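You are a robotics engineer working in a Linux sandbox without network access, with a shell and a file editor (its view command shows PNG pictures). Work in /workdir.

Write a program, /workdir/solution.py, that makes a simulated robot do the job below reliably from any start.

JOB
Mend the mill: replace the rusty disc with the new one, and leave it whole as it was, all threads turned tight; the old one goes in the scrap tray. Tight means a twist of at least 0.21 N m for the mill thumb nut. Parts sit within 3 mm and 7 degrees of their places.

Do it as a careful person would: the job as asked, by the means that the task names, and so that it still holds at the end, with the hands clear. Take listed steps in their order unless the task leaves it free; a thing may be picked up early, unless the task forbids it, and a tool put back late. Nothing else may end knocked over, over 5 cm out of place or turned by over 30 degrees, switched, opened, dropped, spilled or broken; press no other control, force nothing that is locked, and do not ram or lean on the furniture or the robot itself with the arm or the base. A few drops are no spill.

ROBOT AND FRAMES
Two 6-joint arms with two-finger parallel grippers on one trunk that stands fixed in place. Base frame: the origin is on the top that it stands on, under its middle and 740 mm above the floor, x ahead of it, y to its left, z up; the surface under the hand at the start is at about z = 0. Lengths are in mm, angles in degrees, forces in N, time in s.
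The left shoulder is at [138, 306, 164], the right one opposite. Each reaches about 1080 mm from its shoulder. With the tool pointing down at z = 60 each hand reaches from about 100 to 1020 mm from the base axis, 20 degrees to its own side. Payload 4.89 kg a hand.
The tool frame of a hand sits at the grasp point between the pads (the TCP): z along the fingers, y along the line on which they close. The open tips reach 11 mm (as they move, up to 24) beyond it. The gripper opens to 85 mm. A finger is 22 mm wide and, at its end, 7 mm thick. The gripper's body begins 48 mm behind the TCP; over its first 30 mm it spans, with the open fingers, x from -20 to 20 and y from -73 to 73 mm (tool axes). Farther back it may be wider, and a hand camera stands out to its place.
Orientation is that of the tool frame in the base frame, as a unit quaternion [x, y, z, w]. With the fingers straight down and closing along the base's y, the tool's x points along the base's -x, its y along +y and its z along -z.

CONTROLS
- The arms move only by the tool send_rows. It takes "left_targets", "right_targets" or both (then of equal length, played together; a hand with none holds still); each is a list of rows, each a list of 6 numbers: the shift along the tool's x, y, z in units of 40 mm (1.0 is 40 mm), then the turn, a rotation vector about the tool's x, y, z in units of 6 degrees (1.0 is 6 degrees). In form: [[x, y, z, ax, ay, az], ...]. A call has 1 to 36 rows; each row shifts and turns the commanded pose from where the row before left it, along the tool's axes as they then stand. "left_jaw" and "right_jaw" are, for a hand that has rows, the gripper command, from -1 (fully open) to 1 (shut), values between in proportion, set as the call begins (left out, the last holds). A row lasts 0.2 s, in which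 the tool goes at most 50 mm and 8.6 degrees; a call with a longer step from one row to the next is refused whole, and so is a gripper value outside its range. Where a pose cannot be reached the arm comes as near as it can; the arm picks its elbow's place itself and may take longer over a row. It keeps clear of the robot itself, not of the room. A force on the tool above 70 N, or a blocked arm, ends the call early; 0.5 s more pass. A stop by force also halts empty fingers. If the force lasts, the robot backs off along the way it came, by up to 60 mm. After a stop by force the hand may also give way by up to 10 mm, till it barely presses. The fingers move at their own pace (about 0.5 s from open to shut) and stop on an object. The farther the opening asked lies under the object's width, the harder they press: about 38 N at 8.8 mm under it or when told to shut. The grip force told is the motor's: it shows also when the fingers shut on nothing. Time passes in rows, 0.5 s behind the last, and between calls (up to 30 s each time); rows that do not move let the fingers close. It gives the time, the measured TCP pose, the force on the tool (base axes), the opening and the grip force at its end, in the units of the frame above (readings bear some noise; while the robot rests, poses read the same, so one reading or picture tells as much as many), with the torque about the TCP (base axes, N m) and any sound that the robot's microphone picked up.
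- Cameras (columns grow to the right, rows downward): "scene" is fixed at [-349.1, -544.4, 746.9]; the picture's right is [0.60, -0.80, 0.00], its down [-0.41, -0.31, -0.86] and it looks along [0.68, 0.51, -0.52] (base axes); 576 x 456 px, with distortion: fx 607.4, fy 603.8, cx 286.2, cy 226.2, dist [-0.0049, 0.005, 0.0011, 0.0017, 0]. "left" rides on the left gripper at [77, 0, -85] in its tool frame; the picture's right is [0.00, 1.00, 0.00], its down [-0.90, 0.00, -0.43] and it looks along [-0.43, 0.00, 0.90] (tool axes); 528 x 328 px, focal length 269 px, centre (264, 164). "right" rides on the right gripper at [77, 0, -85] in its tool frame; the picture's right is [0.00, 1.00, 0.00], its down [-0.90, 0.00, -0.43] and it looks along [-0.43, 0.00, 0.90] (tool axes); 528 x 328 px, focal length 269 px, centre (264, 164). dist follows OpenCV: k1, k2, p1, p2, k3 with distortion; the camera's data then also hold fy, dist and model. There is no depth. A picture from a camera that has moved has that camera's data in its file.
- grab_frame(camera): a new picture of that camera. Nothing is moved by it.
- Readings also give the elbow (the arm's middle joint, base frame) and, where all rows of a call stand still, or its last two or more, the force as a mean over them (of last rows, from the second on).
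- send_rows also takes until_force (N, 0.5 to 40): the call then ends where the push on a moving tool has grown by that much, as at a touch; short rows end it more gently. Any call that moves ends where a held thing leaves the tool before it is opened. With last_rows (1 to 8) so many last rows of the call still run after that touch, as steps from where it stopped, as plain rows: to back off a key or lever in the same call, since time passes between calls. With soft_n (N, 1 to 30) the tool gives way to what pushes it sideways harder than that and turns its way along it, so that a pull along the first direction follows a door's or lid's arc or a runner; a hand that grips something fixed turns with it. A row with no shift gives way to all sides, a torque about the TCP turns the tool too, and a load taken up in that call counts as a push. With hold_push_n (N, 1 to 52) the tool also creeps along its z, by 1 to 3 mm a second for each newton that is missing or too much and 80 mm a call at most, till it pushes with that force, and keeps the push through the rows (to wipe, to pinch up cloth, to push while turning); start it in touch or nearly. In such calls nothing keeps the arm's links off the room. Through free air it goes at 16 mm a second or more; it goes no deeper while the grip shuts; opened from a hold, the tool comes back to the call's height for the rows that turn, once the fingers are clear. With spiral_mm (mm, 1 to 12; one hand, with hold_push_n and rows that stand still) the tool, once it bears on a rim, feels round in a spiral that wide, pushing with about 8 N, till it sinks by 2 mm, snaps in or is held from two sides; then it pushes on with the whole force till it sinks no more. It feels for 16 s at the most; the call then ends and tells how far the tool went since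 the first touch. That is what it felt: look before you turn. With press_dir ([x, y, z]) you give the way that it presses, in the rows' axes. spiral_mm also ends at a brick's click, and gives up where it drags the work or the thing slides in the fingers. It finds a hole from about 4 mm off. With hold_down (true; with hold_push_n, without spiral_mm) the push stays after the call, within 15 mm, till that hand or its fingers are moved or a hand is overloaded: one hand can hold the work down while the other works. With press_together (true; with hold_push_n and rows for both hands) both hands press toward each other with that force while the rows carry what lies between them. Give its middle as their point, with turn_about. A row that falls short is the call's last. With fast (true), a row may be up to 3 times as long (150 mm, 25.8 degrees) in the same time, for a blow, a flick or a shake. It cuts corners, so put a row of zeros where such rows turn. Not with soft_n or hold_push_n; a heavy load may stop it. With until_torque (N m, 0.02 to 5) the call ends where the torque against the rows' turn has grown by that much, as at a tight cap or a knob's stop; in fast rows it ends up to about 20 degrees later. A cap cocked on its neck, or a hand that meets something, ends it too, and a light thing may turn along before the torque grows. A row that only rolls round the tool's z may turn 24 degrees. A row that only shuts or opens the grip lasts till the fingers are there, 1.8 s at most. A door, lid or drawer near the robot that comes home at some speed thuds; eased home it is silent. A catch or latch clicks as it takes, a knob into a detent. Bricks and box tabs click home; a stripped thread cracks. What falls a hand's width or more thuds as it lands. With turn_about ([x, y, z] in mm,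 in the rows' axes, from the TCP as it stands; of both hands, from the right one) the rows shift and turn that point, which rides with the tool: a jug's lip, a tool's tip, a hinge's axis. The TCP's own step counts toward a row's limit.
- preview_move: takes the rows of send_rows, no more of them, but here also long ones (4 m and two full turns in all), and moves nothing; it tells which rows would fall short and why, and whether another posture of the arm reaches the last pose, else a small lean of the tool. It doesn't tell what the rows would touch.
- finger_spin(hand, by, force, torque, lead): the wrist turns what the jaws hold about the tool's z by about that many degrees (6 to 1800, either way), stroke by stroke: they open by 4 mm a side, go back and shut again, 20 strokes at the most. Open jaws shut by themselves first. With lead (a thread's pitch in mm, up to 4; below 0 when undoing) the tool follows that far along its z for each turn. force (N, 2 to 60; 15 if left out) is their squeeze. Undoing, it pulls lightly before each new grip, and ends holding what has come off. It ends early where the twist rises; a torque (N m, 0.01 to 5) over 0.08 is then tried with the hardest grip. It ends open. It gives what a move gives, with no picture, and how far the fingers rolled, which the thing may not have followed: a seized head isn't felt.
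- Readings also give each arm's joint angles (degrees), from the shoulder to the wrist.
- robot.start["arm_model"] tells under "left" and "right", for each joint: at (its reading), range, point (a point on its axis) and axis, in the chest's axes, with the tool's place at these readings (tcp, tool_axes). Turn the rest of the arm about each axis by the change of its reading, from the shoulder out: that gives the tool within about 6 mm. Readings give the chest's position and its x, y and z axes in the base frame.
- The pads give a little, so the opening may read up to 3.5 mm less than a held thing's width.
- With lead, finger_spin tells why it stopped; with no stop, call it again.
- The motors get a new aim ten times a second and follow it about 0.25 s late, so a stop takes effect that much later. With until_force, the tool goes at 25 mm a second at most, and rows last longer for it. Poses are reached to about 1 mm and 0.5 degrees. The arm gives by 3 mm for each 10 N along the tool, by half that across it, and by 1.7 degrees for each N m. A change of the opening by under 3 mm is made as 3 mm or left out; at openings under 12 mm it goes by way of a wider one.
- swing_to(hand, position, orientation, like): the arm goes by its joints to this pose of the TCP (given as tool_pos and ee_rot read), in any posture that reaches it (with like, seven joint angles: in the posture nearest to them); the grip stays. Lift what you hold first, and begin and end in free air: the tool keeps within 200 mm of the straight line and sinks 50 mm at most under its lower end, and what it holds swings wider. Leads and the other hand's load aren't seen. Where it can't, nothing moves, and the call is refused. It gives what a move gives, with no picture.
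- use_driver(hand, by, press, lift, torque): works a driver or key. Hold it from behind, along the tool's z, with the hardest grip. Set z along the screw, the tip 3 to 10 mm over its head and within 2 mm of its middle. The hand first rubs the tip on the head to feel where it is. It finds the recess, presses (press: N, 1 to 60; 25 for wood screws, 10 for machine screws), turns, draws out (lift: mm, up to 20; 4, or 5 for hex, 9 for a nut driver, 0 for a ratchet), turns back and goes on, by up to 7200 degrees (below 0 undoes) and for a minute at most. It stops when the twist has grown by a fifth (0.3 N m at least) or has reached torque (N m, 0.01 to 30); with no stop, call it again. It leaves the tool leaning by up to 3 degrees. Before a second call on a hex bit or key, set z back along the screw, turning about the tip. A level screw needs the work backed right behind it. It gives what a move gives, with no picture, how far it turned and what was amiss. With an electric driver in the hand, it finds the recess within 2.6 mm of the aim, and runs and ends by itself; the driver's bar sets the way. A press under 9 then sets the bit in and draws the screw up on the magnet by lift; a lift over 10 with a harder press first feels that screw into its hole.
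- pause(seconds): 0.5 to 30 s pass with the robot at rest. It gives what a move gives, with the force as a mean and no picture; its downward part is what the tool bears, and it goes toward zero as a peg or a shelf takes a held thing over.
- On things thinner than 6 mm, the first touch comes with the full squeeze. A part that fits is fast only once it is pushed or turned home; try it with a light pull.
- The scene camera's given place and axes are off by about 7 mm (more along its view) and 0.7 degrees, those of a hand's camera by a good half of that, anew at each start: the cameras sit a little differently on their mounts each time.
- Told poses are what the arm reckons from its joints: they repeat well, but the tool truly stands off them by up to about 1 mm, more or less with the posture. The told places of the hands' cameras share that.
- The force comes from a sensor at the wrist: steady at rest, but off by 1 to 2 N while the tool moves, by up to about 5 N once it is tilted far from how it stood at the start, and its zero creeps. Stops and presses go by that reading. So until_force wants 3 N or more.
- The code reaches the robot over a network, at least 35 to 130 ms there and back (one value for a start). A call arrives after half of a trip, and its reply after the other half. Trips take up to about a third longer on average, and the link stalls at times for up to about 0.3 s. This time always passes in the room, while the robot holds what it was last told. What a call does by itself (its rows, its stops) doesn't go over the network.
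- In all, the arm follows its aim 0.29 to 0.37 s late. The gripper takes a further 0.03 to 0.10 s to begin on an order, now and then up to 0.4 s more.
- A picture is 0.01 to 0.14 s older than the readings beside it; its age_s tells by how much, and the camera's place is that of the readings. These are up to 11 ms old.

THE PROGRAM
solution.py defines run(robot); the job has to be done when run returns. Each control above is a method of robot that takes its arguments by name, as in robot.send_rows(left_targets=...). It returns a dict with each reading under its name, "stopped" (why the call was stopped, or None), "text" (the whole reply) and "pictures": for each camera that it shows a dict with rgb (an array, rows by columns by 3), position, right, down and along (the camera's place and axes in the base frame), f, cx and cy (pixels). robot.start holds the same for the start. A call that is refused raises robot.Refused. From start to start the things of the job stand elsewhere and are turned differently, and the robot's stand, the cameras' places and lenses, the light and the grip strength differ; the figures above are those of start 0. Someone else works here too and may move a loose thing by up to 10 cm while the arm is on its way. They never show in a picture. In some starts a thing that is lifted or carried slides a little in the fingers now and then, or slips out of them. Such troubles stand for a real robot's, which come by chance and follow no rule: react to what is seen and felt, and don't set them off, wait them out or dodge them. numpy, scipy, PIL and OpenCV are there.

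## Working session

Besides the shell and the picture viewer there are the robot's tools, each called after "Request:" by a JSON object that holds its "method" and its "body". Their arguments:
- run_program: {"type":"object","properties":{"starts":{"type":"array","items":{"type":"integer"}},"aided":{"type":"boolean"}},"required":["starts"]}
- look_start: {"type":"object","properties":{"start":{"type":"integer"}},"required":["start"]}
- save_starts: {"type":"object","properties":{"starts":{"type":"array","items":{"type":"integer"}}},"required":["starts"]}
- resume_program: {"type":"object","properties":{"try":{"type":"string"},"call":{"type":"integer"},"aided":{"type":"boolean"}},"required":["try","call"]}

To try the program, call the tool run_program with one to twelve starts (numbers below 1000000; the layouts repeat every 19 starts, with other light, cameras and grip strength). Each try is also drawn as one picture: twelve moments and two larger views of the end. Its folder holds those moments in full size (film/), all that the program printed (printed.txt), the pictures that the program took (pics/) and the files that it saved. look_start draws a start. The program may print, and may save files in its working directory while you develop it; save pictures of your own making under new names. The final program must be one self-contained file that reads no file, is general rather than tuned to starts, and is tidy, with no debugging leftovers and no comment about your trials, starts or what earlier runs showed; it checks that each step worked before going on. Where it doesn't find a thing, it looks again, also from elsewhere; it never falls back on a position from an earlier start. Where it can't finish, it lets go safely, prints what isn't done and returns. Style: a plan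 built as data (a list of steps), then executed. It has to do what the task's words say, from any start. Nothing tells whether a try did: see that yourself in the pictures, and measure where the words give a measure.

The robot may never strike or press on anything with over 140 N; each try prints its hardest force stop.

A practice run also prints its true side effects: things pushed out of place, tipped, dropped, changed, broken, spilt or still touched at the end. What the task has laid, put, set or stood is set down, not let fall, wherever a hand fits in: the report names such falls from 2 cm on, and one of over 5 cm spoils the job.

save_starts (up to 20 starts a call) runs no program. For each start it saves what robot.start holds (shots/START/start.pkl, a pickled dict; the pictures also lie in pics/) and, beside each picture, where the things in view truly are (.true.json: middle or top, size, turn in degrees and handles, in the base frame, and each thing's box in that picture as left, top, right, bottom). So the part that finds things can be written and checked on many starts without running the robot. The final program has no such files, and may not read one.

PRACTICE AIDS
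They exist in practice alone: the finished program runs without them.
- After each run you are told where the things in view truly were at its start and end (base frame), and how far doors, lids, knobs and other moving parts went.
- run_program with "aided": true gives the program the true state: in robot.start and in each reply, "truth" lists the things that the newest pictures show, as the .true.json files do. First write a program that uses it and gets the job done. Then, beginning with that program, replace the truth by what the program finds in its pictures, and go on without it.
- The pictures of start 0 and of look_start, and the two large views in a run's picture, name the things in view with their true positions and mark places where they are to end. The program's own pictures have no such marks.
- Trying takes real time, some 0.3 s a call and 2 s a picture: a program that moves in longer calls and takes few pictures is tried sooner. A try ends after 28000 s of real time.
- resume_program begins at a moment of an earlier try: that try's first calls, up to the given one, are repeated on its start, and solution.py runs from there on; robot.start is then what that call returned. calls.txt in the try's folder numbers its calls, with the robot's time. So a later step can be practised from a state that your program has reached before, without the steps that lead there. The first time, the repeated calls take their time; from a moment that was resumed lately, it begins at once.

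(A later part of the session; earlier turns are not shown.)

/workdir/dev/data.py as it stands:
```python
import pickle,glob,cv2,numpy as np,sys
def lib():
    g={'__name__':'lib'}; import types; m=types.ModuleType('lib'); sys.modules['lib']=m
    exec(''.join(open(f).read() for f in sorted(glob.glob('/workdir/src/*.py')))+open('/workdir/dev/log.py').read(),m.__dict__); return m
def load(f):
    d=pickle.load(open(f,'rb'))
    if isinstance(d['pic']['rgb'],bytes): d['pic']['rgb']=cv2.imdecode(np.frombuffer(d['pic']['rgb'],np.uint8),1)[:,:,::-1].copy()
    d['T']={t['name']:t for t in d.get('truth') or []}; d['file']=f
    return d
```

```bash
cd /workdir && awk '/STEP lay the new disc/,0' runs/020_start31/log.txt | grep -v preview | cut -c1-260 | head -70;  awk '/STEP lay the new disc/,0' runs/020_start31/log.txt | grep preview | cut -c1-230 | head -24
```

```text
   # STEP lay the new disc ready
240 t390 move<travel<guesses [329.1, -149.4, 430.3] yaw -0.0 tilt 14.7 F [0.1, 1.1, -0.9] T 0.08 w 72.4  
242 PIC p017 ['guesses', 'sightings'] 
   # LOCATE new disc q 0.42 at [ 197. -306.] 142 reach 450  err [ 1. -0.  0.] 0.1 tilt 0
245 t394 move<travel<sightings [316.7, -306.2, 315.5] yaw -90.0 tilt 0.1 F [0.4, 0.5, -0.6] T 0.0 w 72.4  
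247 PIC p018 ['sightings', 'take_from_bench'] 
   # LOCATE new disc q 0.47 at [ 195.8 -306.7] 142 reach 150  err [-0.2 -0.7  0. ] 0.1 tilt 0
   # BEST_GRIP (-90, 33)
250 t399 move<travel<inspect [198.1, -302.1, 310.9] yaw -128.0 tilt 33.0 F [0.3, 0.3, -1.3] T 0.03 w 72.4  
251 t401 move<travel<inspect [197.4, -303.3, 81.3] yaw -128.0 tilt 33.2 F [0.1, -0.1, -0.4] T 0.04 w 72.4  
253 PIC p019 ['inspect', 'take_from_bench'] 
   # LOCATE new disc q 0.18 at [ 197.9 -304.1] 142 reach 30  err [1.9 1.9 0. ] 0.2 tilt 0
254 t404 move<travel<guesses [198.6, -303.3, 310.8] yaw -127.9 tilt 33.2 F [0.2, -0.1, -1.8] T 0.0 w 72.4  
255 t409 move<travel<guesses [329.7, 249.2, 429.8] yaw -0.1 tilt 15.3 F [0.0, 0.1, -0.7] T 0.03 w 72.4  
257 PIC p020 ['guesses', 'sightings'] 
   # LOCATE new disc q 0.21 at [452.9 -74.8] 16 reach 450  err [256.9 231.2   0. ] 53.8 tilt 0
259 t414 move<travel<sightings [453.7, -75.2, 314.9] yaw -90.1 tilt 0.3 F [0.2, 1.1, -0.3] T 0.0 w 72.4  
261 PIC p021 ['sightings', 'take_from_bench'] 
   # LOCATE new disc q 0.16 at [ 570.3 -195.1] 122 reach 150  err [374.3 110.9   0. ] -20.2 tilt 0
262 t419 move<travel<guesses [590.3, 90.2, 429.7] yaw -0.1 tilt 10.1 F [-0.2, 0.3, -0.6] T 0.04 w 72.4  
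264 PIC p022 ['guesses', 'sightings'] 
   # LOCATE new disc q 0.20 at [798.8 480. ] 160 reach 450  err [602.8 786.    0. ] 18.5 tilt 0
265 t422 move<travel<guesses [589.6, 340.7, 429.8] yaw -0.2 tilt 10.0 F [0.3, 0.0, -0.7] T 0.03 w 72.4  
267 PIC p023 ['guesses', 'sightings'] 
   # LOCATE new disc q 0.21 at [904.3  -6.9] 14 reach 450  err [708.3 299.1   0. ] 52.5 tilt 0
270 t428 move<travel<guesses [421.7, -161.8, 428.7] yaw 0.3 tilt 10.0 F [0.3, 0.9, -0.6] T 0.05 w 72.4  
272 PIC p024 ['guesses', 'sightings'] 
   # LOCATE new disc q 0.18 at [ 569.  -195.1] 125 reach 450  err [373.  110.9   0. ] -17.0 tilt 0
   # TROUBLE the new disc is not to be found within reach
273 t431 jaws<withdraw<recover [422.0, -161.5, 429.0] yaw 0.3 tilt 10.0 F [0.4, 0.8, -0.5] T 0.05 w 85.2  
274 t432 move<withdraw<recover [422.0, -161.5, 428.9] yaw 0.3 tilt 10.0 F [0.2, 0.8, -0.3] T 0.05 w 85.2  
275 t433 move<travel<guesses [330.8, -150.6, 430.2] yaw -0.1 tilt 14.9 F [0.2, 0.2, -0.3] T 0.03 w 85.2  
277 PIC p025 ['guesses', 'sightings'] 
   # LOCATE new disc q 0.43 at [ 196.8 -305.8] 142 reach 450  err [0.8 0.2 0. ] 0.2 tilt 0
280 t438 move<travel<sightings [317.3, -305.7, 314.9] yaw -89.8 tilt 0.2 F [0.5, 0.6, -0.1] T 0.0 w 85.2  
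282 PIC p026 ['sightings', 'take_from_bench'] 
   # LOCATE new disc q 0.47 at [ 196.  -306.4] 142 reach 150  err [ 0.  -0.4  0. ] -0.5 tilt 0
   # BEST_GRIP (-90, 33)
285 t442 move<travel<inspect [199.5, -302.9, 310.8] yaw -128.8 tilt 33.0 F [0.5, -0.2, -1.5] T -0.01 w 85.2  
286 t444 move<travel<inspect [198.7, -303.2, 80.8] yaw -128.4 tilt 33.2 F [0.3, 0.2, -0.5] T 0.04 w 85.2  
288 PIC p027 ['inspect', 'take_from_bench'] 
   # LOCATE new disc q 0.20 at [ 197.8 -304.1] 142 reach 30  err [1.8 1.9 0. ] 0.0 tilt 0
289 t448 move<travel<guesses [198.4, -302.9, 309.5] yaw -128.4 tilt 33.0 F [0.0, -0.4, -1.7] T 0.0 w 85.2  
290 t452 move<travel<guesses [329.8, 250.1, 429.6] yaw -0.2 tilt 14.9 F [0.1, 0.2, -0.5] T 0.03 w 85.2  
292 PIC p028 ['guesses', 'sightings'] 
   # LOCATE new disc q 0.22 at [452.2 -78.4] 7 reach 450  err [256.2 227.6   0. ] 44.8 tilt 0
294 t457 move<travel<sightings [452.7, -79.2, 315.0] yaw -89.9 tilt 0.1 F [0.1, 0.7, -0.8] T -0.01 w 85.2  
296 PIC p029 ['sightings', 'take_from_bench'] 
   # LOCATE new disc q 0.16 at [ 570.1 -195.2] 120 reach 150  err [374.1 110.8   0. ] -22.2 tilt 0
297 t462 move<travel<guesses [590.5, 89.7, 429.5] yaw -0.1 tilt 10.0 F [-0.1, 0.5, -0.5] T 0.03 w 85.2  
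299 PIC p030 ['guesses', 'sightings'] 
   # LOCATE new disc q 0.20 at [799.  479.7] 162 reach 450  err [603.  785.7   0. ] 20.4 tilt 0
301 t467 move<travel<sightings [798.3, 480.4, 314.5] yaw -89.8 tilt 0.2 F [0.0, 0.5, -0.9] T 0.0 w 85.2  
303 PIC p031 ['sightings', 'take_from_bench'] 
   # LOCATE new disc q 0.19 at [777.  361.6] 178 reach 150  err [581.  667.6   0. ] 35.6 tilt 0
304 t472 move<travel<guesses [589.5, 340.1, 429.9] yaw 0.2 tilt 9.9 F [0.3, 0.8, -0.8] T 0.04 w 85.2  
306 PIC p032 ['guesses', 'sightings'] 
   # LOCATE new disc q 0.22 at [858.4 339.2] 20 reach 450  err [662.4 645.2   0. ] 58.0 tilt 0
308 t477 move<travel<sightings [830.7, 344.6, 329.7] yaw -84.0 tilt 2.0 F [-5.8, -0.4, 0.1] T -0.08 w 75.6 stopped in row 13 : the force on the tool passed its limit at 95 N (the readings are from after the stop) {'stops so far': '1, the hardest at 95 N'}
   # TROUBLE the left arm was stopped on its way
309 t478 jaws<withdraw<recover [826.7, 344.5, 327.2] yaw -84.2 tilt 1.4 F [-11.5, 1.5, -4.6] T 0.02 w 82.8  {'stops so far': '1, the hardest at 95 N'}
310 t479 move<withdraw<recover [826.0, 344.2, 328.4] yaw -84.2 tilt 0.7 F [-16.5, 0.6, 0.5] T -0.08 w 83.2  {'stops so far': '1, the hardest at 95 N'}
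311 t484 move<travel<guesses [333.4, -153.1, 434.6] yaw 0.1 tilt 15.7 F [0.5, 1.1, -0.8] T 0.08 w 85.2  {'stops so far': '1, the hardest at 95 N'}
312 t485 look<guesses<sightings [333.5, -153.0, 434.7] yaw 0.1 tilt 15.7 F [0.4, 0.7, -0.7] T 0.07 w 85.2  {'stops so far': '1, the hardest at 95 N'}
313 PIC p033 ['guesses', 'sightings'] 
   # LOCATE new disc q 0.42 at [ 196.6 -306.4] 142 reach 450  err [ 0.6 -0.4  0. ] -0.4 tilt 0
316 t489 move<travel<sightings [318.6, -307.7, 317.4] yaw -89.8 tilt 0.5 F [0.2, 0.7, -0.4] T 0.0 w 85.2  {'stops so far': '1, the hardest at 95 N'}
317 t490 look<sightings<take_from_bench [318.7, -307.6, 317.6] yaw -89.7 tilt 0.6 F [0.2, 0.9, -0.5] T 0.0 w 85.2  {'stops so far': '1, the hardest at 95 N'}
318 PIC p034 ['sightings', 'take_from_bench'] 
   # LOCATE new disc q 0.47 at [ 196.3 -306.6] 142 reach 150  err [ 0.3 -0.6  0. ] -0.5 tilt 0
243 preview ['sightings', 'take_from_bench'] left hand would fall short: row 5 (row 5: the arm would meet the other arm; short by 14.0 mm and 5.0 degrees; no clear posture reaches the l
249 preview ['inspect', 'take_from_bench'] left hand would fall short: row 2, 3, 4 (row 2: the arm would meet the other arm; short by 25.0 mm and 8.0 degrees; another posture of the a
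268 preview ['sightings', 'take_from_bench'] left hand would fall short: row 3, 4, 5 (row 3: joint 3 at its end (1 is at the shoulder); short by 26.0 mm and 5.0 degrees; no clear postur
269 preview ['sightings', 'take_from_bench'] left hand would fall short: row 3, 4, 5, 6 (row 3: joint 3 at its end (1 is at the shoulder); short by 83.0 mm and 13.0 degrees; no clear po
278 preview ['sightings', 'take_from_bench'] left hand would fall short: row 5 (row 5: the arm would meet the other arm; short by 15.0 mm and 6.0 degrees; no clear posture reaches the l
284 preview ['inspect', 'take_from_bench'] left hand would fall short: row 2, 3, 4 (row 2: the arm would meet the other arm; short by 26.0 mm and 8.0 degrees; another posture of the a
314 preview ['sightings', 'take_from_bench'] left hand would fall short: row 5 (row 5: the arm would meet the other arm; short by 18.0 mm and 7.0 degrees; no clear posture reaches the l
320 preview ['inspect', 'take_from_bench'] left hand would fall short: row 2, 3, 4 (row 2: the arm would meet the other arm; short by 30.0 mm and 9.0 degrees; another posture of the a
350 preview ['sightings', 'take_from_bench'] left hand would fall short: row 5 (row 5: the arm would meet the other arm; short by 17.0 mm and 7.0 degrees; no clear posture reaches the l
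356 preview ['inspect', 'take_from_bench'] left hand would fall short: row 2, 3, 4 (row 2: the arm would meet the other arm; short by 30.0 mm and 9.0 degrees; another posture of the a
386 preview ['sightings', 'take_from_bench'] left hand would fall short: row 5 (row 5: the arm would meet the other arm; short by 16.0 mm and 6.0 degrees; no clear posture reaches the l
392 preview ['inspect', 'take_from_bench'] left hand would fall short: row 2, 3, 4 (row 2: the arm would meet the other arm; short by 28.0 mm and 8.0 degrees; another posture of the a
422 preview ['sightings', 'take_from_bench'] left hand would fall short: row 5 (row 5: the arm would meet the other arm; short by 15.0 mm and 6.0 degrees; no clear posture reaches the l
428 preview ['inspect', 'take_from_bench'] left hand would fall short: row 2, 3, 4 (row 2: the arm would meet the other arm; short by 26.0 mm and 8.0 degrees; another posture of the a
```

View /workdir/runs/020_start31/film.png

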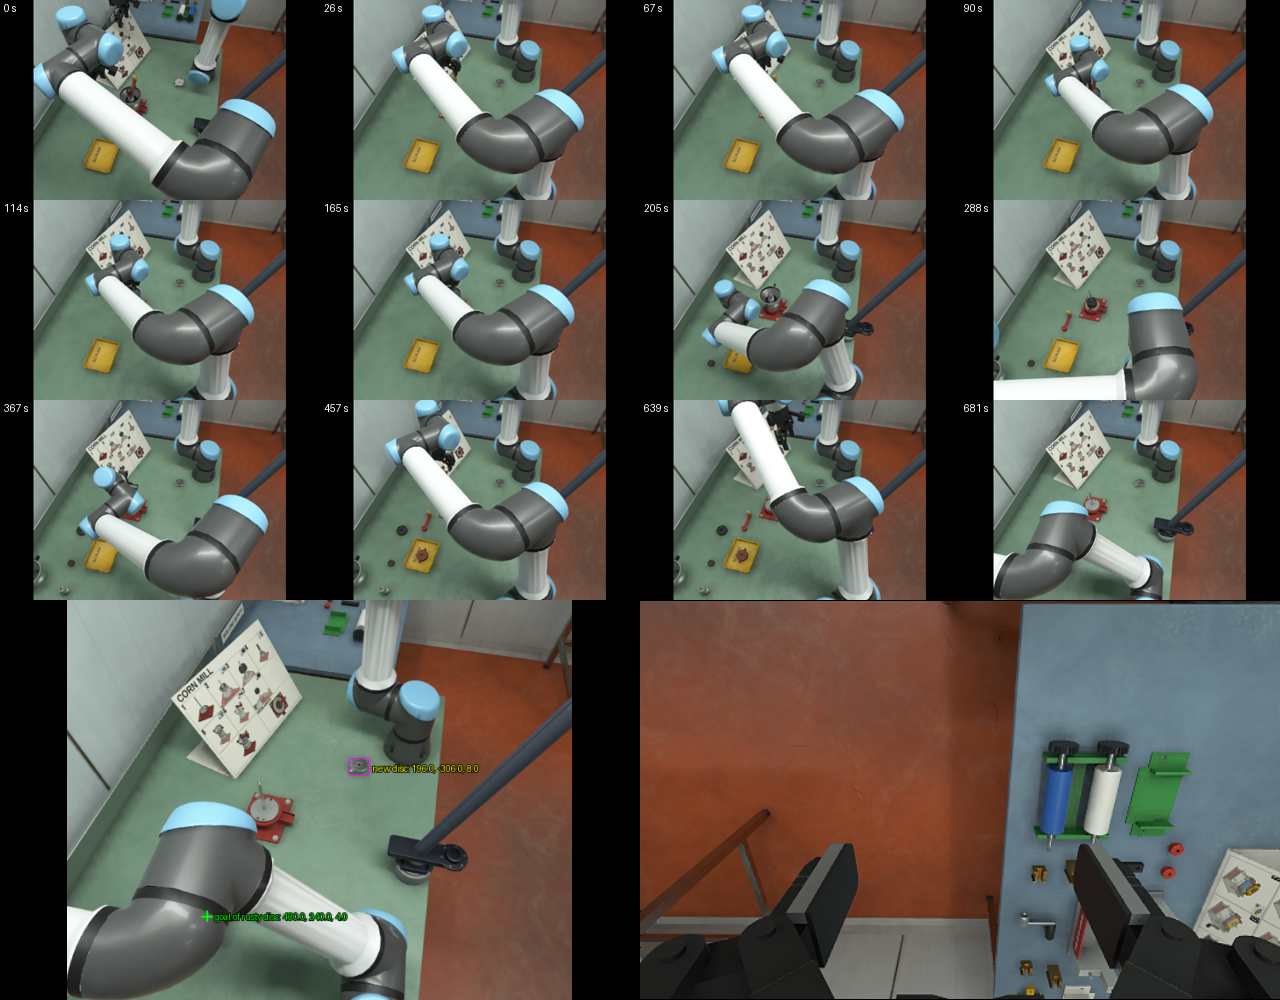

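```bash
cd /workdir && for r in runs/019_start3 runs/020_start*; do grep -B3 -A3 "TROUBLE the part slipped" $r/log.txt | grep -v "PIC\|preview" | cut -c1-330 | sed "s|^|${r#runs/0} |; s/the commanded pose.*//"; echo; done | grep -v "^$" | cut -c1-300
```

```text
19_start3    # FREE_SPOT (array([210., 210.]), 0)
19_start3 178 t318 move<travel<set_down [431.1, 155.7, 314.8] yaw -89.9 tilt 33.2 F [1.7, 2.6, -4.2] T -0.15 w 56.0  
19_start3 179 t320 move<travel<set_down [429.4, 153.9, 74.0] yaw -90.1 tilt 33.1 F [1.5, 2.9, -1.0] T -0.12 w 0.0 stopped in row 7 : the held thing left the tool {'heard': 'thud'}
19_start3    # TROUBLE the part slipped out of the fingers
19_start3 180 t321 move<let_go<recover [429.6, 153.6, 74.9] yaw -90.1 tilt 32.9 F [1.6, 2.6, -1.0] T -0.12 w 0.0  
19_start3 181 t323 jaws<let_go<recover [429.6, 153.6, 74.9] yaw -90.1 tilt 32.9 F [1.5, 2.5, -1.1] T -0.14 w 72.5  
19_start3 182 t324 move<let_go<recover [429.2, 153.7, 95.2] yaw -90.1 tilt 32.9 F [1.5, 2.7, -1.6] T -0.14 w 72.5  
19_start3 --
19_start3 257 t429 move<settle<shut_on [320.6, -216.8, 24.1] yaw 49.2 tilt 20.2 F [-0.4, -0.8, 1.0] T 0.05 w 72.5  
19_start3 258 t430 jaws<shut_on<take_from_bench [320.3, -216.8, 24.2] yaw 49.2 tilt 20.0 F [-0.9, -0.5, 0.7] T 0.03 w 56.0  
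19_start3 259 t432 move<lift<pick [320.0, -216.5, 167.5] yaw 49.0 tilt 19.8 F [-0.7, -0.8, 0.4] T 0.02 w 0.0 stopped in row 5 : the held thing left the tool 
19_start3    # TROUBLE the part slipped out of the fingers
19_start3 260 t433 move<let_go<recover [320.3, -216.2, 168.5] yaw 49.1 tilt 19.9 F [-0.4, -0.6, 0.1] T 0.02 w 0.0  
19_start3 261 t434 jaws<let_go<recover [320.4, -216.2, 168.4] yaw 49.1 tilt 19.9 F [-0.4, -0.6, 0.2] T 0.02 w 72.5  
19_start3 262 t435 move<let_go<recover [320.1, -216.1, 188.5] yaw 49.0 tilt 19.9 F [-0.6, -0.6, 0.6] T 0.03 w 72.5  
20_start19 307 t495 move<settle<shut_on [650.4, 284.7, 24.5] yaw 89.6 tilt 33.3 F [0.1, -0.9, -0.5] T 0.1 w 72.4  
20_start19 308 t497 jaws<shut_on<take_from_bench [650.5, 284.7, 24.6] yaw 89.6 tilt 32.8 F [0.3, -0.4, -0.1] T 0.08 w 56.0  
20_start19 309 t499 move<lift<pick [649.9, 286.3, 314.4] yaw 89.4 tilt 32.8 F [0.1, -1.2, -1.0] T 0.07 w 16.7 stopped in row 9 : the held thing left the tool {'heard': 'thud'}
20_start19    # TROUBLE the part slipped out of the fingers
20_start19 310 t500 move<lift<recover [649.9, 286.3, 314.4] yaw 89.4 tilt 32.8 F [0.2, -0.6, -0.5] T 0.08 w 0.0  
20_start19    # FREE_SPOT (array([330., 200.]), 0)
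20_start19 312 t506 move<travel<set_down [650.4, 295.2, 314.7] yaw -90.4 tilt 32.9 F [-0.7, 0.7, 0.3] T -0.01 w 0.0  
20_start21 233 t374 move<settle<shut_on [270.4, -105.3, 70.1] yaw -89.8 tilt 32.9 F [0.9, 0.9, 0.5] T -0.06 w 72.5  
20_start21 234 t377 jaws<shut_on<take_from_mill [270.3, -105.1, 70.5] yaw -89.8 tilt 32.9 F [0.6, 1.0, 0.8] T -0.08 w 56.1  
20_start21 235 t379 feel<lift<pick [270.3, -105.1, 109.3] yaw -89.7 tilt 32.9 F [2.1, 0.7, 0.1] T 0.02 w 8.0 stopped in row 9 : the held thing left the tool 
20_start21    # TROUBLE the part slipped out of the fingers
20_start21 236 t380 move<let_go<recover [270.3, -105.1, 109.3] yaw -89.8 tilt 32.8 F [1.9, 1.1, -0.1] T -0.08 w 8.0  
20_start21 237 t383 jaws<let_go<recover [270.5, -105.3, 109.8] yaw -89.8 tilt 32.9 F [0.7, 0.8, 0.3] T -0.04 w 72.0  
20_start21 238 t384 move<let_go<recover [270.5, -105.1, 223.6] yaw -89.8 tilt 32.9 F [1.2, 0.8, 0.0] T -0.1 w 72.0  
20_start21 --
20_start21 399 t635 move<settle<shut_on [579.9, 430.4, 100.4] yaw 90.5 tilt 0.2 F [-0.6, 0.4, 0.2] T 0.01 w 35.3  
20_start21 400 t636 jaws<shut_on<take_from_bench [579.7, 430.3, 100.5] yaw 90.4 tilt 0.3 F [-1.3, 0.1, 0.7] T -0.03 w 8.0  
20_start21 401 t638 move<lift<pick [579.8, 430.2, 210.7] yaw 90.4 tilt 0.2 F [-0.4, 0.7, -0.2] T -0.02 w 0.0 stopped in row 4 : the held thing left the tool 
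20_start21    # TROUBLE the part slipped out of the fingers
20_start21 402 t638 move<let_go<recover [579.9, 430.2, 210.9] yaw 90.4 tilt 0.2 F [-0.4, 0.4, -0.3] T -0.01 w 0.0  
20_start21 403 t640 jaws<let_go<recover [579.9, 430.2, 210.9] yaw 90.4 tilt 0.2 F [-0.6, 0.6, -0.3] T -0.02 w 34.9  
20_start21 404 t641 move<let_go<recover [579.9, 430.2, 231.3] yaw 90.4 tilt 0.3 F [-0.4, 0.7, -0.4] T 0.0 w 34.9  
20_start22 140 t204 jaws<shut_on<take_from_mill [219.5, -60.4, 171.0] yaw 90.0 tilt 0.1 F [-0.3, 0.0, 0.6] T 0.02 w 28.8  
20_start22 141 t207 feel<lift<pick [219.4, -60.0, 216.6] yaw 90.0 tilt 0.1 F [-0.4, 0.1, -1.7] T -0.02 w 28.8  
20_start22 142 t208 move<lift<pick [218.9, -60.0, 317.5] yaw 90.0 tilt 0.2 F [-0.6, 0.2, -0.5] T 0.0 w 0.0 stopped in row 3 : the held thing left the tool {'heard': 'thud'}
20_start22    # TROUBLE the part slipped out of the fingers
20_start22 143 t209 move<let_go<recover [219.0, -59.9, 318.4] yaw 90.0 tilt 0.2 F [-0.7, 0.5, -1.0] T 0.0 w 0.0  
20_start22 144 t211 jaws<let_go<recover [219.0, -59.9, 318.1] yaw 90.0 tilt 0.2 F [-0.5, 0.3, -1.1] T 0.0 w 54.9  
20_start22 145 t212 move<let_go<recover [219.1, -59.8, 338.1] yaw 90.0 tilt 0.0 F [-0.8, 0.1, -1.0] T -0.01 w 54.9  
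20_start23    # FREE_SPOT (array([210., 210.]), 0)
20_start23 208 t332 move<travel<set_down [430.7, 153.6, 314.0] yaw -89.7 tilt 33.1 F [1.3, -0.6, -2.6] T -0.15 w 55.9  
20_start23 209 t334 move<travel<set_down [430.7, 154.3, 127.0] yaw -90.1 tilt 33.2 F [1.2, -0.6, 0.7] T -0.12 w 0.0 stopped in row 6 : the held thing left the tool {'heard': 'thud'}
20_start23    # TROUBLE the part slipped out of the fingers
20_start23 210 t335 move<let_go<recover [430.6, 154.3, 127.7] yaw -90.1 tilt 33.1 F [1.2, -0.3, 0.6] T -0.13 w 0.0  
20_start23 211 t336 jaws<let_go<recover [430.6, 154.3, 127.5] yaw -90.1 tilt 33.0 F [1.3, -0.6, 0.7] T -0.13 w 72.0  
20_start23 212 t337 move<let_go<recover [430.4, 154.3, 147.2] yaw -90.1 tilt 33.1 F [1.0, -0.2, 0.8] T -0.12 w 72.0  
20_start23 --
20_start23 367 t563 move<settle<shut_on [370.2, 430.9, 67.3] yaw -89.8 tilt 0.2 F [0.8, 0.0, 0.4] T -0.01 w 60.3  
20_start23 368 t564 jaws<shut_on<take_from_bench [370.2, 430.9, 67.3] yaw -89.8 tilt 0.2 F [0.2, 0.2, 0.8] T -0.02 w 29.6  
20_start23 369 t566 move<lift<pick [370.1, 430.7, 194.6] yaw -89.8 tilt 0.3 F [0.5, 0.3, -0.3] T -0.01 w 0.0 stopped in row 5 : the held thing left the tool 
20_start23    # TROUBLE the part slipped out of the fingers
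20_start23 370 t567 move<let_go<recover [370.0, 430.7, 195.5] yaw -89.8 tilt 0.2 F [0.8, 0.1, -0.1] T -0.03 w 0.0  
20_start23 371 t568 jaws<let_go<recover [370.0, 430.7, 195.2] yaw -89.8 tilt 0.2 F [0.5, 0.0, -0.2] T -0.02 w 60.3  
20_start23 372 t569 move<let_go<recover [369.8, 430.5, 215.2] yaw -89.8 tilt 0.2 F [0.4, 0.4, 0.1] T -0.04 w 60.8  
20_start34 268 t411 move<settle<shut_on [229.8, -223.9, 23.8] yaw -100.5 tilt 20.0 F [-0.8, 0.9, -1.5] T -0.08 w 72.5  
20_start34 269 t412 jaws<shut_on<take_from_bench [229.2, -223.6, 24.0] yaw -100.5 tilt 20.0 F [0.3, 0.8, -1.2] T -0.01 w 55.9  
20_start34 270 t414 move<lift<pick [229.0, -224.0, 151.5] yaw -100.6 tilt 20.0 F [-0.2, 0.2, -0.8] T -0.02 w 0.0 stopped in row 5 : the held thing left the tool 
20_start34    # TROUBLE the part slipped out of the fingers
20_start34 271 t415 move<let_go<recover [228.9, -224.0, 152.5] yaw -100.6 tilt 20.0 F [-0.3, 0.3, -0.8] T -0.03 w 0.0  
20_start34 272 t416 jaws<let_go<recover [228.9, -224.0, 152.5] yaw -100.6 tilt 20.0 F [-0.2, 0.2, -0.8] T -0.03 w 72.5  
20_start34 273 t417 move<let_go<recover [228.9, -223.8, 172.5] yaw -100.6 tilt 19.9 F [-0.7, 1.1, -1.8] T -0.08 w 72.5  
20_start34 --
20_start34 349 t519 move<settle<shut_on [237.0, -228.3, 23.7] yaw -107.7 tilt 20.1 F [-0.1, 0.9, -0.1] T -0.07 w 72.5  
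20_start34 350 t521 jaws<shut_on<take_from_bench [236.9, -228.4, 23.8] yaw -107.3 tilt 20.1 F [-0.1, 0.6, -0.2] T -0.01 w 55.9  
20_start34 351 t523 move<lift<pick [236.6, -227.9, 239.9] yaw -107.5 tilt 20.1 F [-0.2, 1.2, -1.4] T -0.03 w 0.0 stopped in row 7 : the held thing left the tool {'heard': 'thud'}
20_start34    # TROUBLE the part slipped out of the fingers
20_start34 352 t524 move<let_go<recover [237.0, -227.9, 240.8] yaw -107.5 tilt 20.0 F [-0.2, 1.0, -1.0] T -0.05 w 0.0  
20_start34 353 t525 jaws<let_go<recover [237.0, -227.9, 240.7] yaw -107.5 tilt 20.0 F [-0.1, 1.1, -1.0] T -0.04 w 72.5  
20_start34 354 t526 move<let_go<recover [236.7, -227.5, 261.0] yaw -107.4 tilt 19.9 F [0.2, 0.2, -1.2] T -0.01 w 72.5  
20_start34 --
20_start34 408 t595 move<settle<shut_on [540.4, 134.8, 24.2] yaw 90.5 tilt 32.8 F [-0.7, 1.5, -1.1] T -0.07 w 72.5  
20_start34 409 t596 jaws<shut_on<take_from_bench [540.4, 134.7, 24.2] yaw 90.6 tilt 32.9 F [-0.8, 1.8, -1.1] T -0.09 w 55.9  
20_start34 410 t598 move<lift<pick [540.3, 134.4, 191.9] yaw 90.3 tilt 32.8 F [0.2, 1.0, -1.3] T -0.01 w 0.0 stopped in row 6 : the held thing left the tool 
20_start34    # TROUBLE the part slipped out of the fingers
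20_start34 411 t599 move<let_go<recover [540.1, 134.4, 192.8] yaw 90.3 tilt 32.8 F [0.1, 1.1, -1.3] T -0.02 w 0.0  
20_start34 412 t600 jaws<let_go<recover [540.1, 134.4, 192.6] yaw 90.3 tilt 32.8 F [0.0, 1.2, -1.6] T -0.02 w 72.0  
20_start34 413 t601 move<let_go<recover [540.5, 134.1, 212.5] yaw 90.3 tilt 32.7 F [0.2, 1.8, -1.7] T -0.01 w 72.0  
20_start34 --
20_start34 429 t627 move<settle<shut_on [533.9, 135.6, 24.2] yaw 90.4 tilt 33.1 F [0.0, 1.3, -1.0] T 0.0 w 72.0  
20_start34 430 t628 jaws<shut_on<take_from_bench [533.7, 135.5, 24.2] yaw 90.3 tilt 33.1 F [0.3, 1.1, -1.2] T 0.0 w 55.9  
20_start34 431 t630 move<lift<pick [533.4, 135.6, 199.9] yaw 90.5 tilt 32.9 F [-0.4, 1.7, -1.5] T -0.05 w 0.0 stopped in row 6 : the held thing left the tool 
20_start34    # TROUBLE the part slipped out of the fingers
20_start34 432 t631 move<let_go<recover [533.2, 135.2, 200.7] yaw 90.7 tilt 32.9 F [-1.1, 1.3, -1.2] T -0.11 w 0.0  
20_start34 433 t633 jaws<let_go<recover [533.2, 135.2, 200.5] yaw 90.7 tilt 32.9 F [-0.8, 1.3, -1.1] T -0.09 w 72.5  
20_start34 434 t634 move<let_go<recover [532.6, 135.6, 220.0] yaw 90.5 tilt 32.9 F [-0.9, 1.5, -1.4] T -0.09 w 72.5  
```

```bash
cd /workdir && cat dev/show.py; cat runs/020_start20/pics/*scene*.json | head -30; ls runs/020_start20/pics | head -5; ls runs/020_start20/film; grep -E "stopped in row.*(limit|blocked)" runs/020_start*/log.txt | cut -c1-250
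```

```text
from data import *
L=lib()
def overlay(d,P,part,place,text=''):
    im=cv2.resize(d['pic']['rgb'][:,:,::-1],None,fx=2,fy=2,interpolation=cv2.INTER_CUBIC)
    if part is not None:
        for u in P.project(place.pos+part.looks.edges[:,:3]@L.about_z(place.turn).T): cv2.circle(im,(int(u[0]*2+1),int(u[1]*2+1)),1,(255,0,255),-1)
    cv2.putText(im,d['file'][-24:]+' '+text,(5,20),0,.6,(0,255,255),2); return im
def sheet(ims,cols,name='/workdir/v/a.png',scale=1):
    while len(ims)%cols: ims.append(ims[0]*0)
    cv2.imwrite(name,cv2.resize(np.vstack([np.hstack(ims[i:i+cols]) for i in range(0,len(ims),cols)]),None,fx=scale,fy=scale,interpolation=cv2.INTER_AREA))
if __name__=='__main__':
    sheet([overlay(load('/workdir/runs/'+f+'.pkl'),None,None,None) for f in sys.argv[2:]],int(sys.argv[1]),scale=.5)
{"position": [-114.1, 153.4, 1389.4], "right": [-0.242, -0.9703, 0.0], "down": [-0.9029, 0.2252, -0.366], "along": [0.3551, -0.0886, -0.9306], "f": 607.4, "cx": 286.2, "cy": 226.2, "fy": 603.8, "dist": [-0.0049, 0.005, 0.0011, 0.0017, 0], "model": "radial", "age_s": 0.049}000_left.json
000_left.png
000_right.json
000_right.png
000_scene.json
00_0s.png
01_24s.png
02_52s.png
03_76s.png
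04_100s.png
05_129s.png
06_162s.png
07_203s.png
08_254s.png
09_316s.png
10_401s.png
11_479s.png
runs/020_start20/log.txt:257 t404 move<travel<shut_on [241.5, -191.1, 62.3] yaw -52.2 tilt 24.6 F [0.9, 0.8, 0.8] T -0.03 w 72.4 stopped in row 5 : the arm was blocked (forearm on something outside) {'stops so far': 1}
runs/020_start20/log.txt:270 t418 move<travel<shut_on [242.4, -191.9, 62.8] yaw -52.1 tilt 24.9 F [1.8, 0.3, 0.5] T -0.05 w 85.2 stopped in row 5 : the arm was blocked (forearm on something outside) {'stops so far': 2}
runs/020_start20/log.txt:283 t433 move<travel<shut_on [241.1, -190.1, 62.7] yaw -51.9 tilt 24.7 F [1.8, 0.8, 1.4] T -0.07 w 85.2 stopped in row 5 : the arm was blocked (forearm on something outside) {'stops so far': 3}
runs/020_start20/log.txt:296 t447 move<travel<shut_on [242.9, -191.6, 63.1] yaw -52.3 tilt 24.6 F [1.7, 0.8, 0.8] T -0.07 w 85.2 stopped in row 5 : the arm was blocked (forearm on something outside) {'stops so far': 4}
runs/020_start20/log.txt:309 t461 move<travel<shut_on [241.5, -192.5, 62.1] yaw -52.1 tilt 24.7 F [1.7, 0.8, 0.8] T -0.06 w 85.2 stopped in row 5 : the arm was blocked (forearm on something outside) {'hardest press of base, trunk or arm so far': '31 
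runs/020_start20/log.txt:322 t476 move<travel<shut_on [242.8, -192.2, 64.5] yaw -52.1 tilt 25.1 F [1.5, 0.9, 0.9] T -0.06 w 85.2 stopped in row 5 : the arm was blocked (forearm on something outside) {'hardest press of base, trunk or arm so far': '33 
runs/020_start31/log.txt:308 t477 move<travel<sightings [830.7, 344.6, 329.7] yaw -84.0 tilt 2.0 F [-5.8, -0.4, 0.1] T -0.08 w 75.6 stopped in row 13 : the force on the tool passed its limit at 95 N (the readings are from after the stop) {'stops so f
runs/020_start31/log.txt:344 t528 move<travel<sightings [830.7, 345.6, 330.3] yaw -83.6 tilt 1.9 F [-6.2, 0.9, 0.0] T -0.05 w 75.6 stopped in row 13 : the force on the tool passed its limit at 94 N (the readings are from after the stop) {'stops so fa
runs/020_start31/log.txt:380 t581 move<travel<sightings [830.9, 500.4, 328.7] yaw -86.5 tilt 2.2 F [-5.2, -0.7, -1.7] T -0.13 w 75.6 stopped in row 13 : the force on the tool passed its limit at 112 N (the readings are from after the stop) {'stops so
runs/020_start31/log.txt:416 t632 move<travel<sightings [824.6, 339.3, 330.1] yaw -78.6 tilt 1.1 F [-1.3, 0.6, -0.7] T 0.0 w 85.2 stopped in row 13 : the force on the tool passed its limit at 70 N (the readings are from after the stop) {'stops so far
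runs/020_start31/log.txt:448 t677 move<travel<sightings [832.0, 343.6, 333.7] yaw -84.8 tilt 5.1 F [-2.3, 0.5, 0.1] T 0.02 w 77.2 stopped in row 13 : the force on the tool passed its limit at 123 N (the readings are from after the stop) {'stops so fa
```

View /workdir/runs/020_start20/film.png

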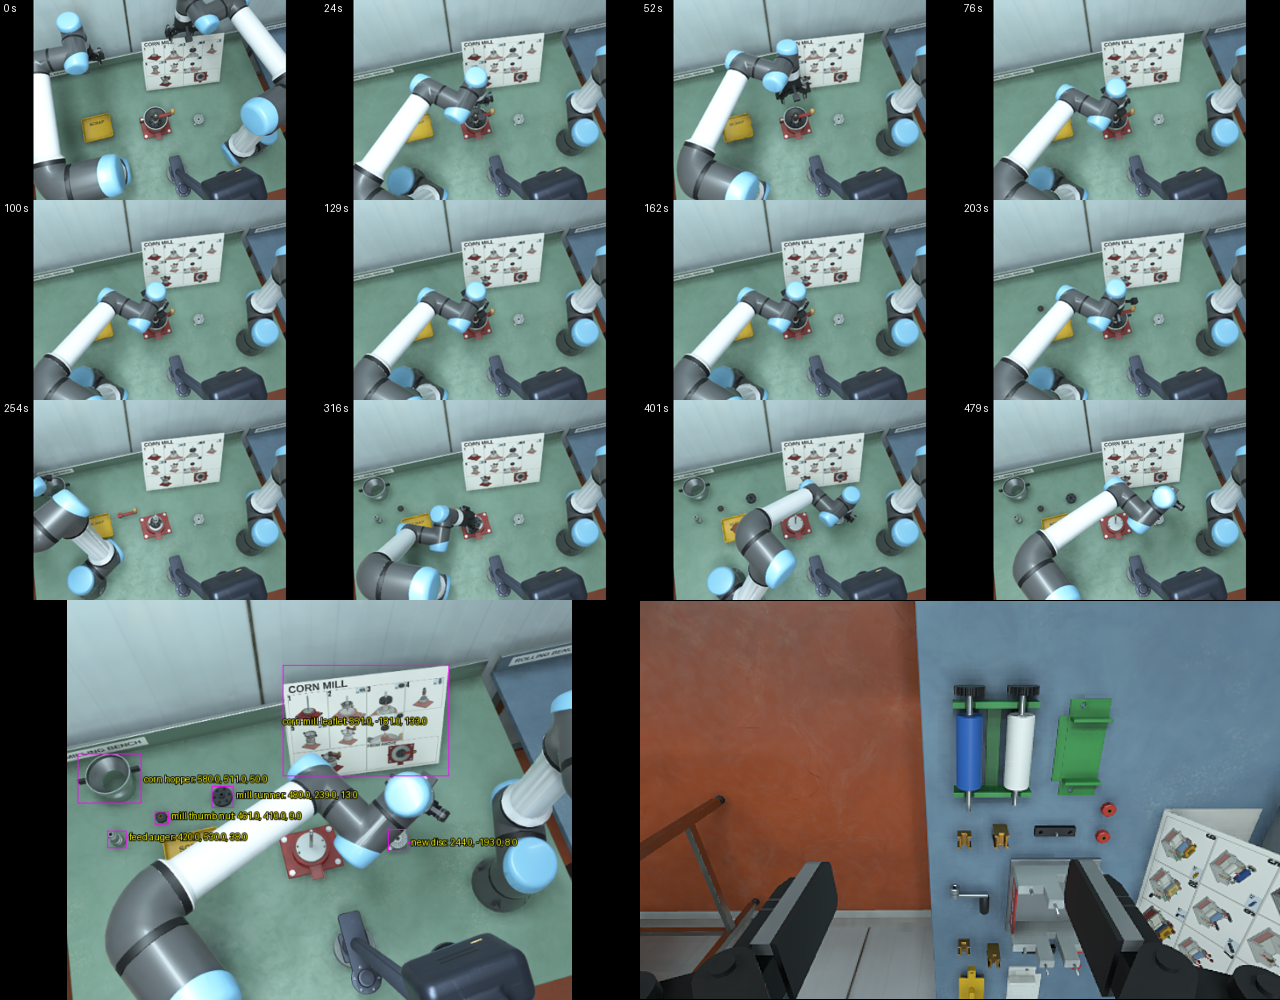

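```bash
cd /workdir && python - <<'E'
import pickle,numpy as np
st=pickle.load(open('shots/0/start.pkl','rb')); m=st['arm_model']['left']
for k,v in m.items(): print(k,v)
import sys; sys.path.insert(0,'dev')
from data import *
for r,n in (('020_start22','mill crank'),('020_start23','feed auger')):
    fs=sorted(glob.glob(f'runs/{r}/p*.pkl'))
    for f in fs[-14:]:
        d=load(f)
        if n in d['T']: print(f[-8:],np.round(d['pos']),d['who'][1:3],d['T'][n])
E
```

```text
at [-34.19, -7.23, 0.01, 93.68, 86.44, 89.97, -34.2]
range [[-170.0, 170.0], [-95.0, 112.0], [0.0, 0.0], [2.0, 164.0], [-66.0, 273.0], [-170.0, 170.0], [-175.0, 175.0]]
point [[60.0, 420.0, 0.0], [137.5, 305.8, 0.0], [137.5, 305.8, 0.0], [19.7, 384.1, 421.7], [343.3, 604.0, 445.9], [414.7, 498.9, 445.9], [497.4, 555.1, 345.9]]
axis [[0.0, 0.0, -1.0], [-0.5619, 0.8272, 0.0], [0.0, 0.0, 0.0], [-0.5619, 0.8272, 0.0], [0.5619, -0.8272, 0.0], [0.8272, 0.5619, -0.0002], [-0.0002, 0.0006, 1.0]]
slides [False, False, False, False, False, False, False]
tcp [497.4, 555.0, 203.9]
tool_axes [[-1.0, 0.0002, -0.0002], [0.0002, 1.0, -0.0006], [0.0002, -0.0006, -1.0]]
p015.pkl [389.  90. 430.] ['guesses', 'sightings'] {'name': 'mill crank', 'centre': [360.0, -250.0, 37.0], 'size': [108.0, 29.0, 52.0], 'yaw': 140.0, 'tilt': 13, 'foot_top_z': [-1.0, 75.0]}
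p016.pkl [ 390. -275.  315.] ['sightings', 'take_from_bench'] {'name': 'mill crank', 'centre': [360.0, -250.0, 37.0], 'size': [108.0, 29.0, 52.0], 'yaw': 140.0, 'tilt': 13, 'foot_top_z': [-1.0, 75.0]}
p017.pkl [391. 340. 431.] ['guesses', 'sightings'] {'name': 'mill crank', 'centre': [360.0, -250.0, 37.0], 'size': [108.0, 29.0, 52.0], 'yaw': 140.0, 'tilt': 13, 'foot_top_z': [-1.0, 75.0]}
p018.pkl [ 220. -160.  428.] ['guesses', 'sightings'] {'name': 'mill crank', 'centre': [360.0, -250.0, 37.0], 'size': [108.0, 29.0, 52.0], 'yaw': 140.0, 'tilt': 13, 'foot_top_z': [-1.0, 75.0]}
p019.pkl [ 387. -276.  314.] ['sightings', 'take_from_bench'] {'name': 'mill crank', 'centre': [360.0, -250.0, 37.0], 'size': [108.0, 29.0, 52.0], 'yaw': 140.0, 'tilt': 13, 'foot_top_z': [-1.0, 75.0]}
p020.pkl [219. -60. 315.] ['sightings', 'take_from_bench'] {'name': 'mill crank', 'centre': [360.0, -250.0, 37.0], 'size': [108.0, 29.0, 52.0], 'yaw': 140.0, 'tilt': 13, 'foot_top_z': [-1.0, 75.0]}
p021.pkl [ 329. -151.  430.] ['guesses', 'sightings'] {'name': 'mill crank', 'centre': [360.0, -250.0, 37.0], 'size': [108.0, 29.0, 52.0], 'yaw': 140.0, 'tilt': 13, 'foot_top_z': [-1.0, 75.0]}
p022.pkl [ 389. -276.  315.] ['sightings', 'take_from_bench'] {'name': 'mill crank', 'centre': [360.0, -250.0, 37.0], 'size': [108.0, 29.0, 52.0], 'yaw': 140.0, 'tilt': 13, 'foot_top_z': [-1.0, 75.0]}
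p023.pkl [330. 250. 430.] ['guesses', 'sightings'] {'name': 'mill crank', 'centre': [360.0, -250.0, 37.0], 'size': [108.0, 29.0, 52.0], 'yaw': 140.0, 'tilt': 13, 'foot_top_z': [-1.0, 75.0]}
p024.pkl [390.  90. 430.] ['guesses', 'sightings'] {'name': 'mill crank', 'centre': [360.0, -250.0, 37.0], 'size': [108.0, 29.0, 52.0], 'yaw': 140.0, 'tilt': 13, 'foot_top_z': [-1.0, 75.0]}
p025.pkl [ 391. -276.  314.] ['sightings', 'take_from_bench'] {'name': 'mill crank', 'centre': [360.0, -250.0, 37.0], 'size': [108.0, 29.0, 52.0], 'yaw': 140.0, 'tilt': 13, 'foot_top_z': [-1.0, 75.0]}
p026.pkl [389. 340. 428.] ['guesses', 'sightings'] {'name': 'mill crank', 'centre': [360.0, -250.0, 37.0], 'size': [108.0, 29.0, 52.0], 'yaw': 140.0, 'tilt': 13, 'foot_top_z': [-1.0, 75.0]}
p027.pkl [ 219. -159.  429.] ['guesses', 'sightings'] {'name': 'mill crank', 'centre': [360.0, -250.0, 37.0], 'size': [108.0, 29.0, 52.0], 'yaw': 140.0, 'tilt': 13, 'foot_top_z': [-1.0, 75.0]}
p028.pkl [ 388. -276.  314.] ['sightings', 'take_from_bench'] {'name': 'mill crank', 'centre': [360.0, -250.0, 37.0], 'size': [108.0, 29.0, 52.0], 'yaw': 140.0, 'tilt': 13, 'foot_top_z': [-1.0, 75.0]}
p052.pkl [370. 430. 313.] ['sightings', 'take_from_bench'] {'name': 'feed auger', 'centre': [454.0, 429.0, 14.0], 'size': [30.0, 30.0, 75.0], 'yaw': 42.0, 'tilt': 91, 'foot_top_z': [-6.0, 34.0]}
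p053.pkl [ 331. -150.  429.] ['guesses', 'sightings'] {'name': 'feed auger', 'centre': [454.0, 429.0, 14.0], 'size': [30.0, 30.0, 75.0], 'yaw': 42.0, 'tilt': 91, 'foot_top_z': [-6.0, 34.0]}
p054.pkl [330. 251. 428.] ['guesses', 'sightings'] {'name': 'feed auger', 'centre': [454.0, 429.0, 14.0], 'size': [30.0, 30.0, 75.0], 'yaw': 42.0, 'tilt': 91, 'foot_top_z': [-6.0, 34.0]}
p055.pkl [390.  90. 429.] ['guesses', 'sightings'] {'name': 'feed auger', 'centre': [454.0, 429.0, 14.0], 'size': [30.0, 30.0, 75.0], 'yaw': 42.0, 'tilt': 91, 'foot_top_z': [-6.0, 34.0]}
p056.pkl [389. 339. 429.] ['guesses', 'sightings'] {'name': 'feed auger', 'centre': [454.0, 429.0, 14.0], 'size': [30.0, 30.0, 75.0], 'yaw': 42.0, 'tilt': 91, 'foot_top_z': [-6.0, 34.0]}
p057.pkl [536. 347. 316.] ['sightings', 'take_from_bench'] {'name': 'feed auger', 'centre': [454.0, 429.0, 14.0], 'size': [30.0, 30.0, 75.0], 'yaw': 42.0, 'tilt': 91, 'foot_top_z': [-6.0, 34.0]}
p058.pkl [ 221. -161.  429.] ['guesses', 'sightings'] {'name': 'feed auger', 'centre': [454.0, 429.0, 14.0], 'size': [30.0, 30.0, 75.0], 'yaw': 42.0, 'tilt': 91, 'foot_top_z': [-6.0, 34.0]}
p059.pkl [369. 430. 314.] ['sightings', 'take_from_bench'] {'name': 'feed auger', 'centre': [454.0, 429.0, 14.0], 'size': [30.0, 30.0, 75.0], 'yaw': 42.0, 'tilt': 91, 'foot_top_z': [-6.0, 34.0]}
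p060.pkl [ 331. -151.  428.] ['guesses', 'sightings'] {'name': 'feed auger', 'centre': [454.0, 429.0, 14.0], 'size': [30.0, 30.0, 75.0], 'yaw': 42.0, 'tilt': 91, 'foot_top_z': [-6.0, 34.0]}
p061.pkl [331. 250. 429.] ['guesses', 'sightings'] {'name': 'feed auger', 'centre': [454.0, 429.0, 14.0], 'size': [30.0, 30.0, 75.0], 'yaw': 42.0, 'tilt': 91, 'foot_top_z': [-6.0, 34.0]}
p062.pkl [390.  90. 430.] ['guesses', 'sightings'] {'name': 'feed auger', 'centre': [454.0, 429.0, 14.0], 'size': [30.0, 30.0, 75.0], 'yaw': 42.0, 'tilt': 91, 'foot_top_z': [-6.0, 34.0]}
p063.pkl [389. 341. 430.] ['guesses', 'sightings'] {'name': 'feed auger', 'centre': [454.0, 429.0, 14.0], 'size': [30.0, 30.0, 75.0], 'yaw': 42.0, 'tilt': 91, 'foot_top_z': [-6.0, 34.0]}
p064.pkl [537. 347. 314.] ['sightings', 'take_from_bench'] {'name': 'feed auger', 'centre': [454.0, 429.0, 14.0], 'size': [30.0, 30.0, 75.0], 'yaw': 42.0, 'tilt': 91, 'foot_top_z': [-6.0, 34.0]}
p065.pkl [ 220. -160.  428.] ['guesses', 'sightings'] {'name': 'feed auger', 'centre': [454.0, 429.0, 14.0], 'size': [30.0, 30.0, 75.0], 'yaw': 42.0, 'tilt': 91, 'foot_top_z': [-6.0, 34.0]}
```

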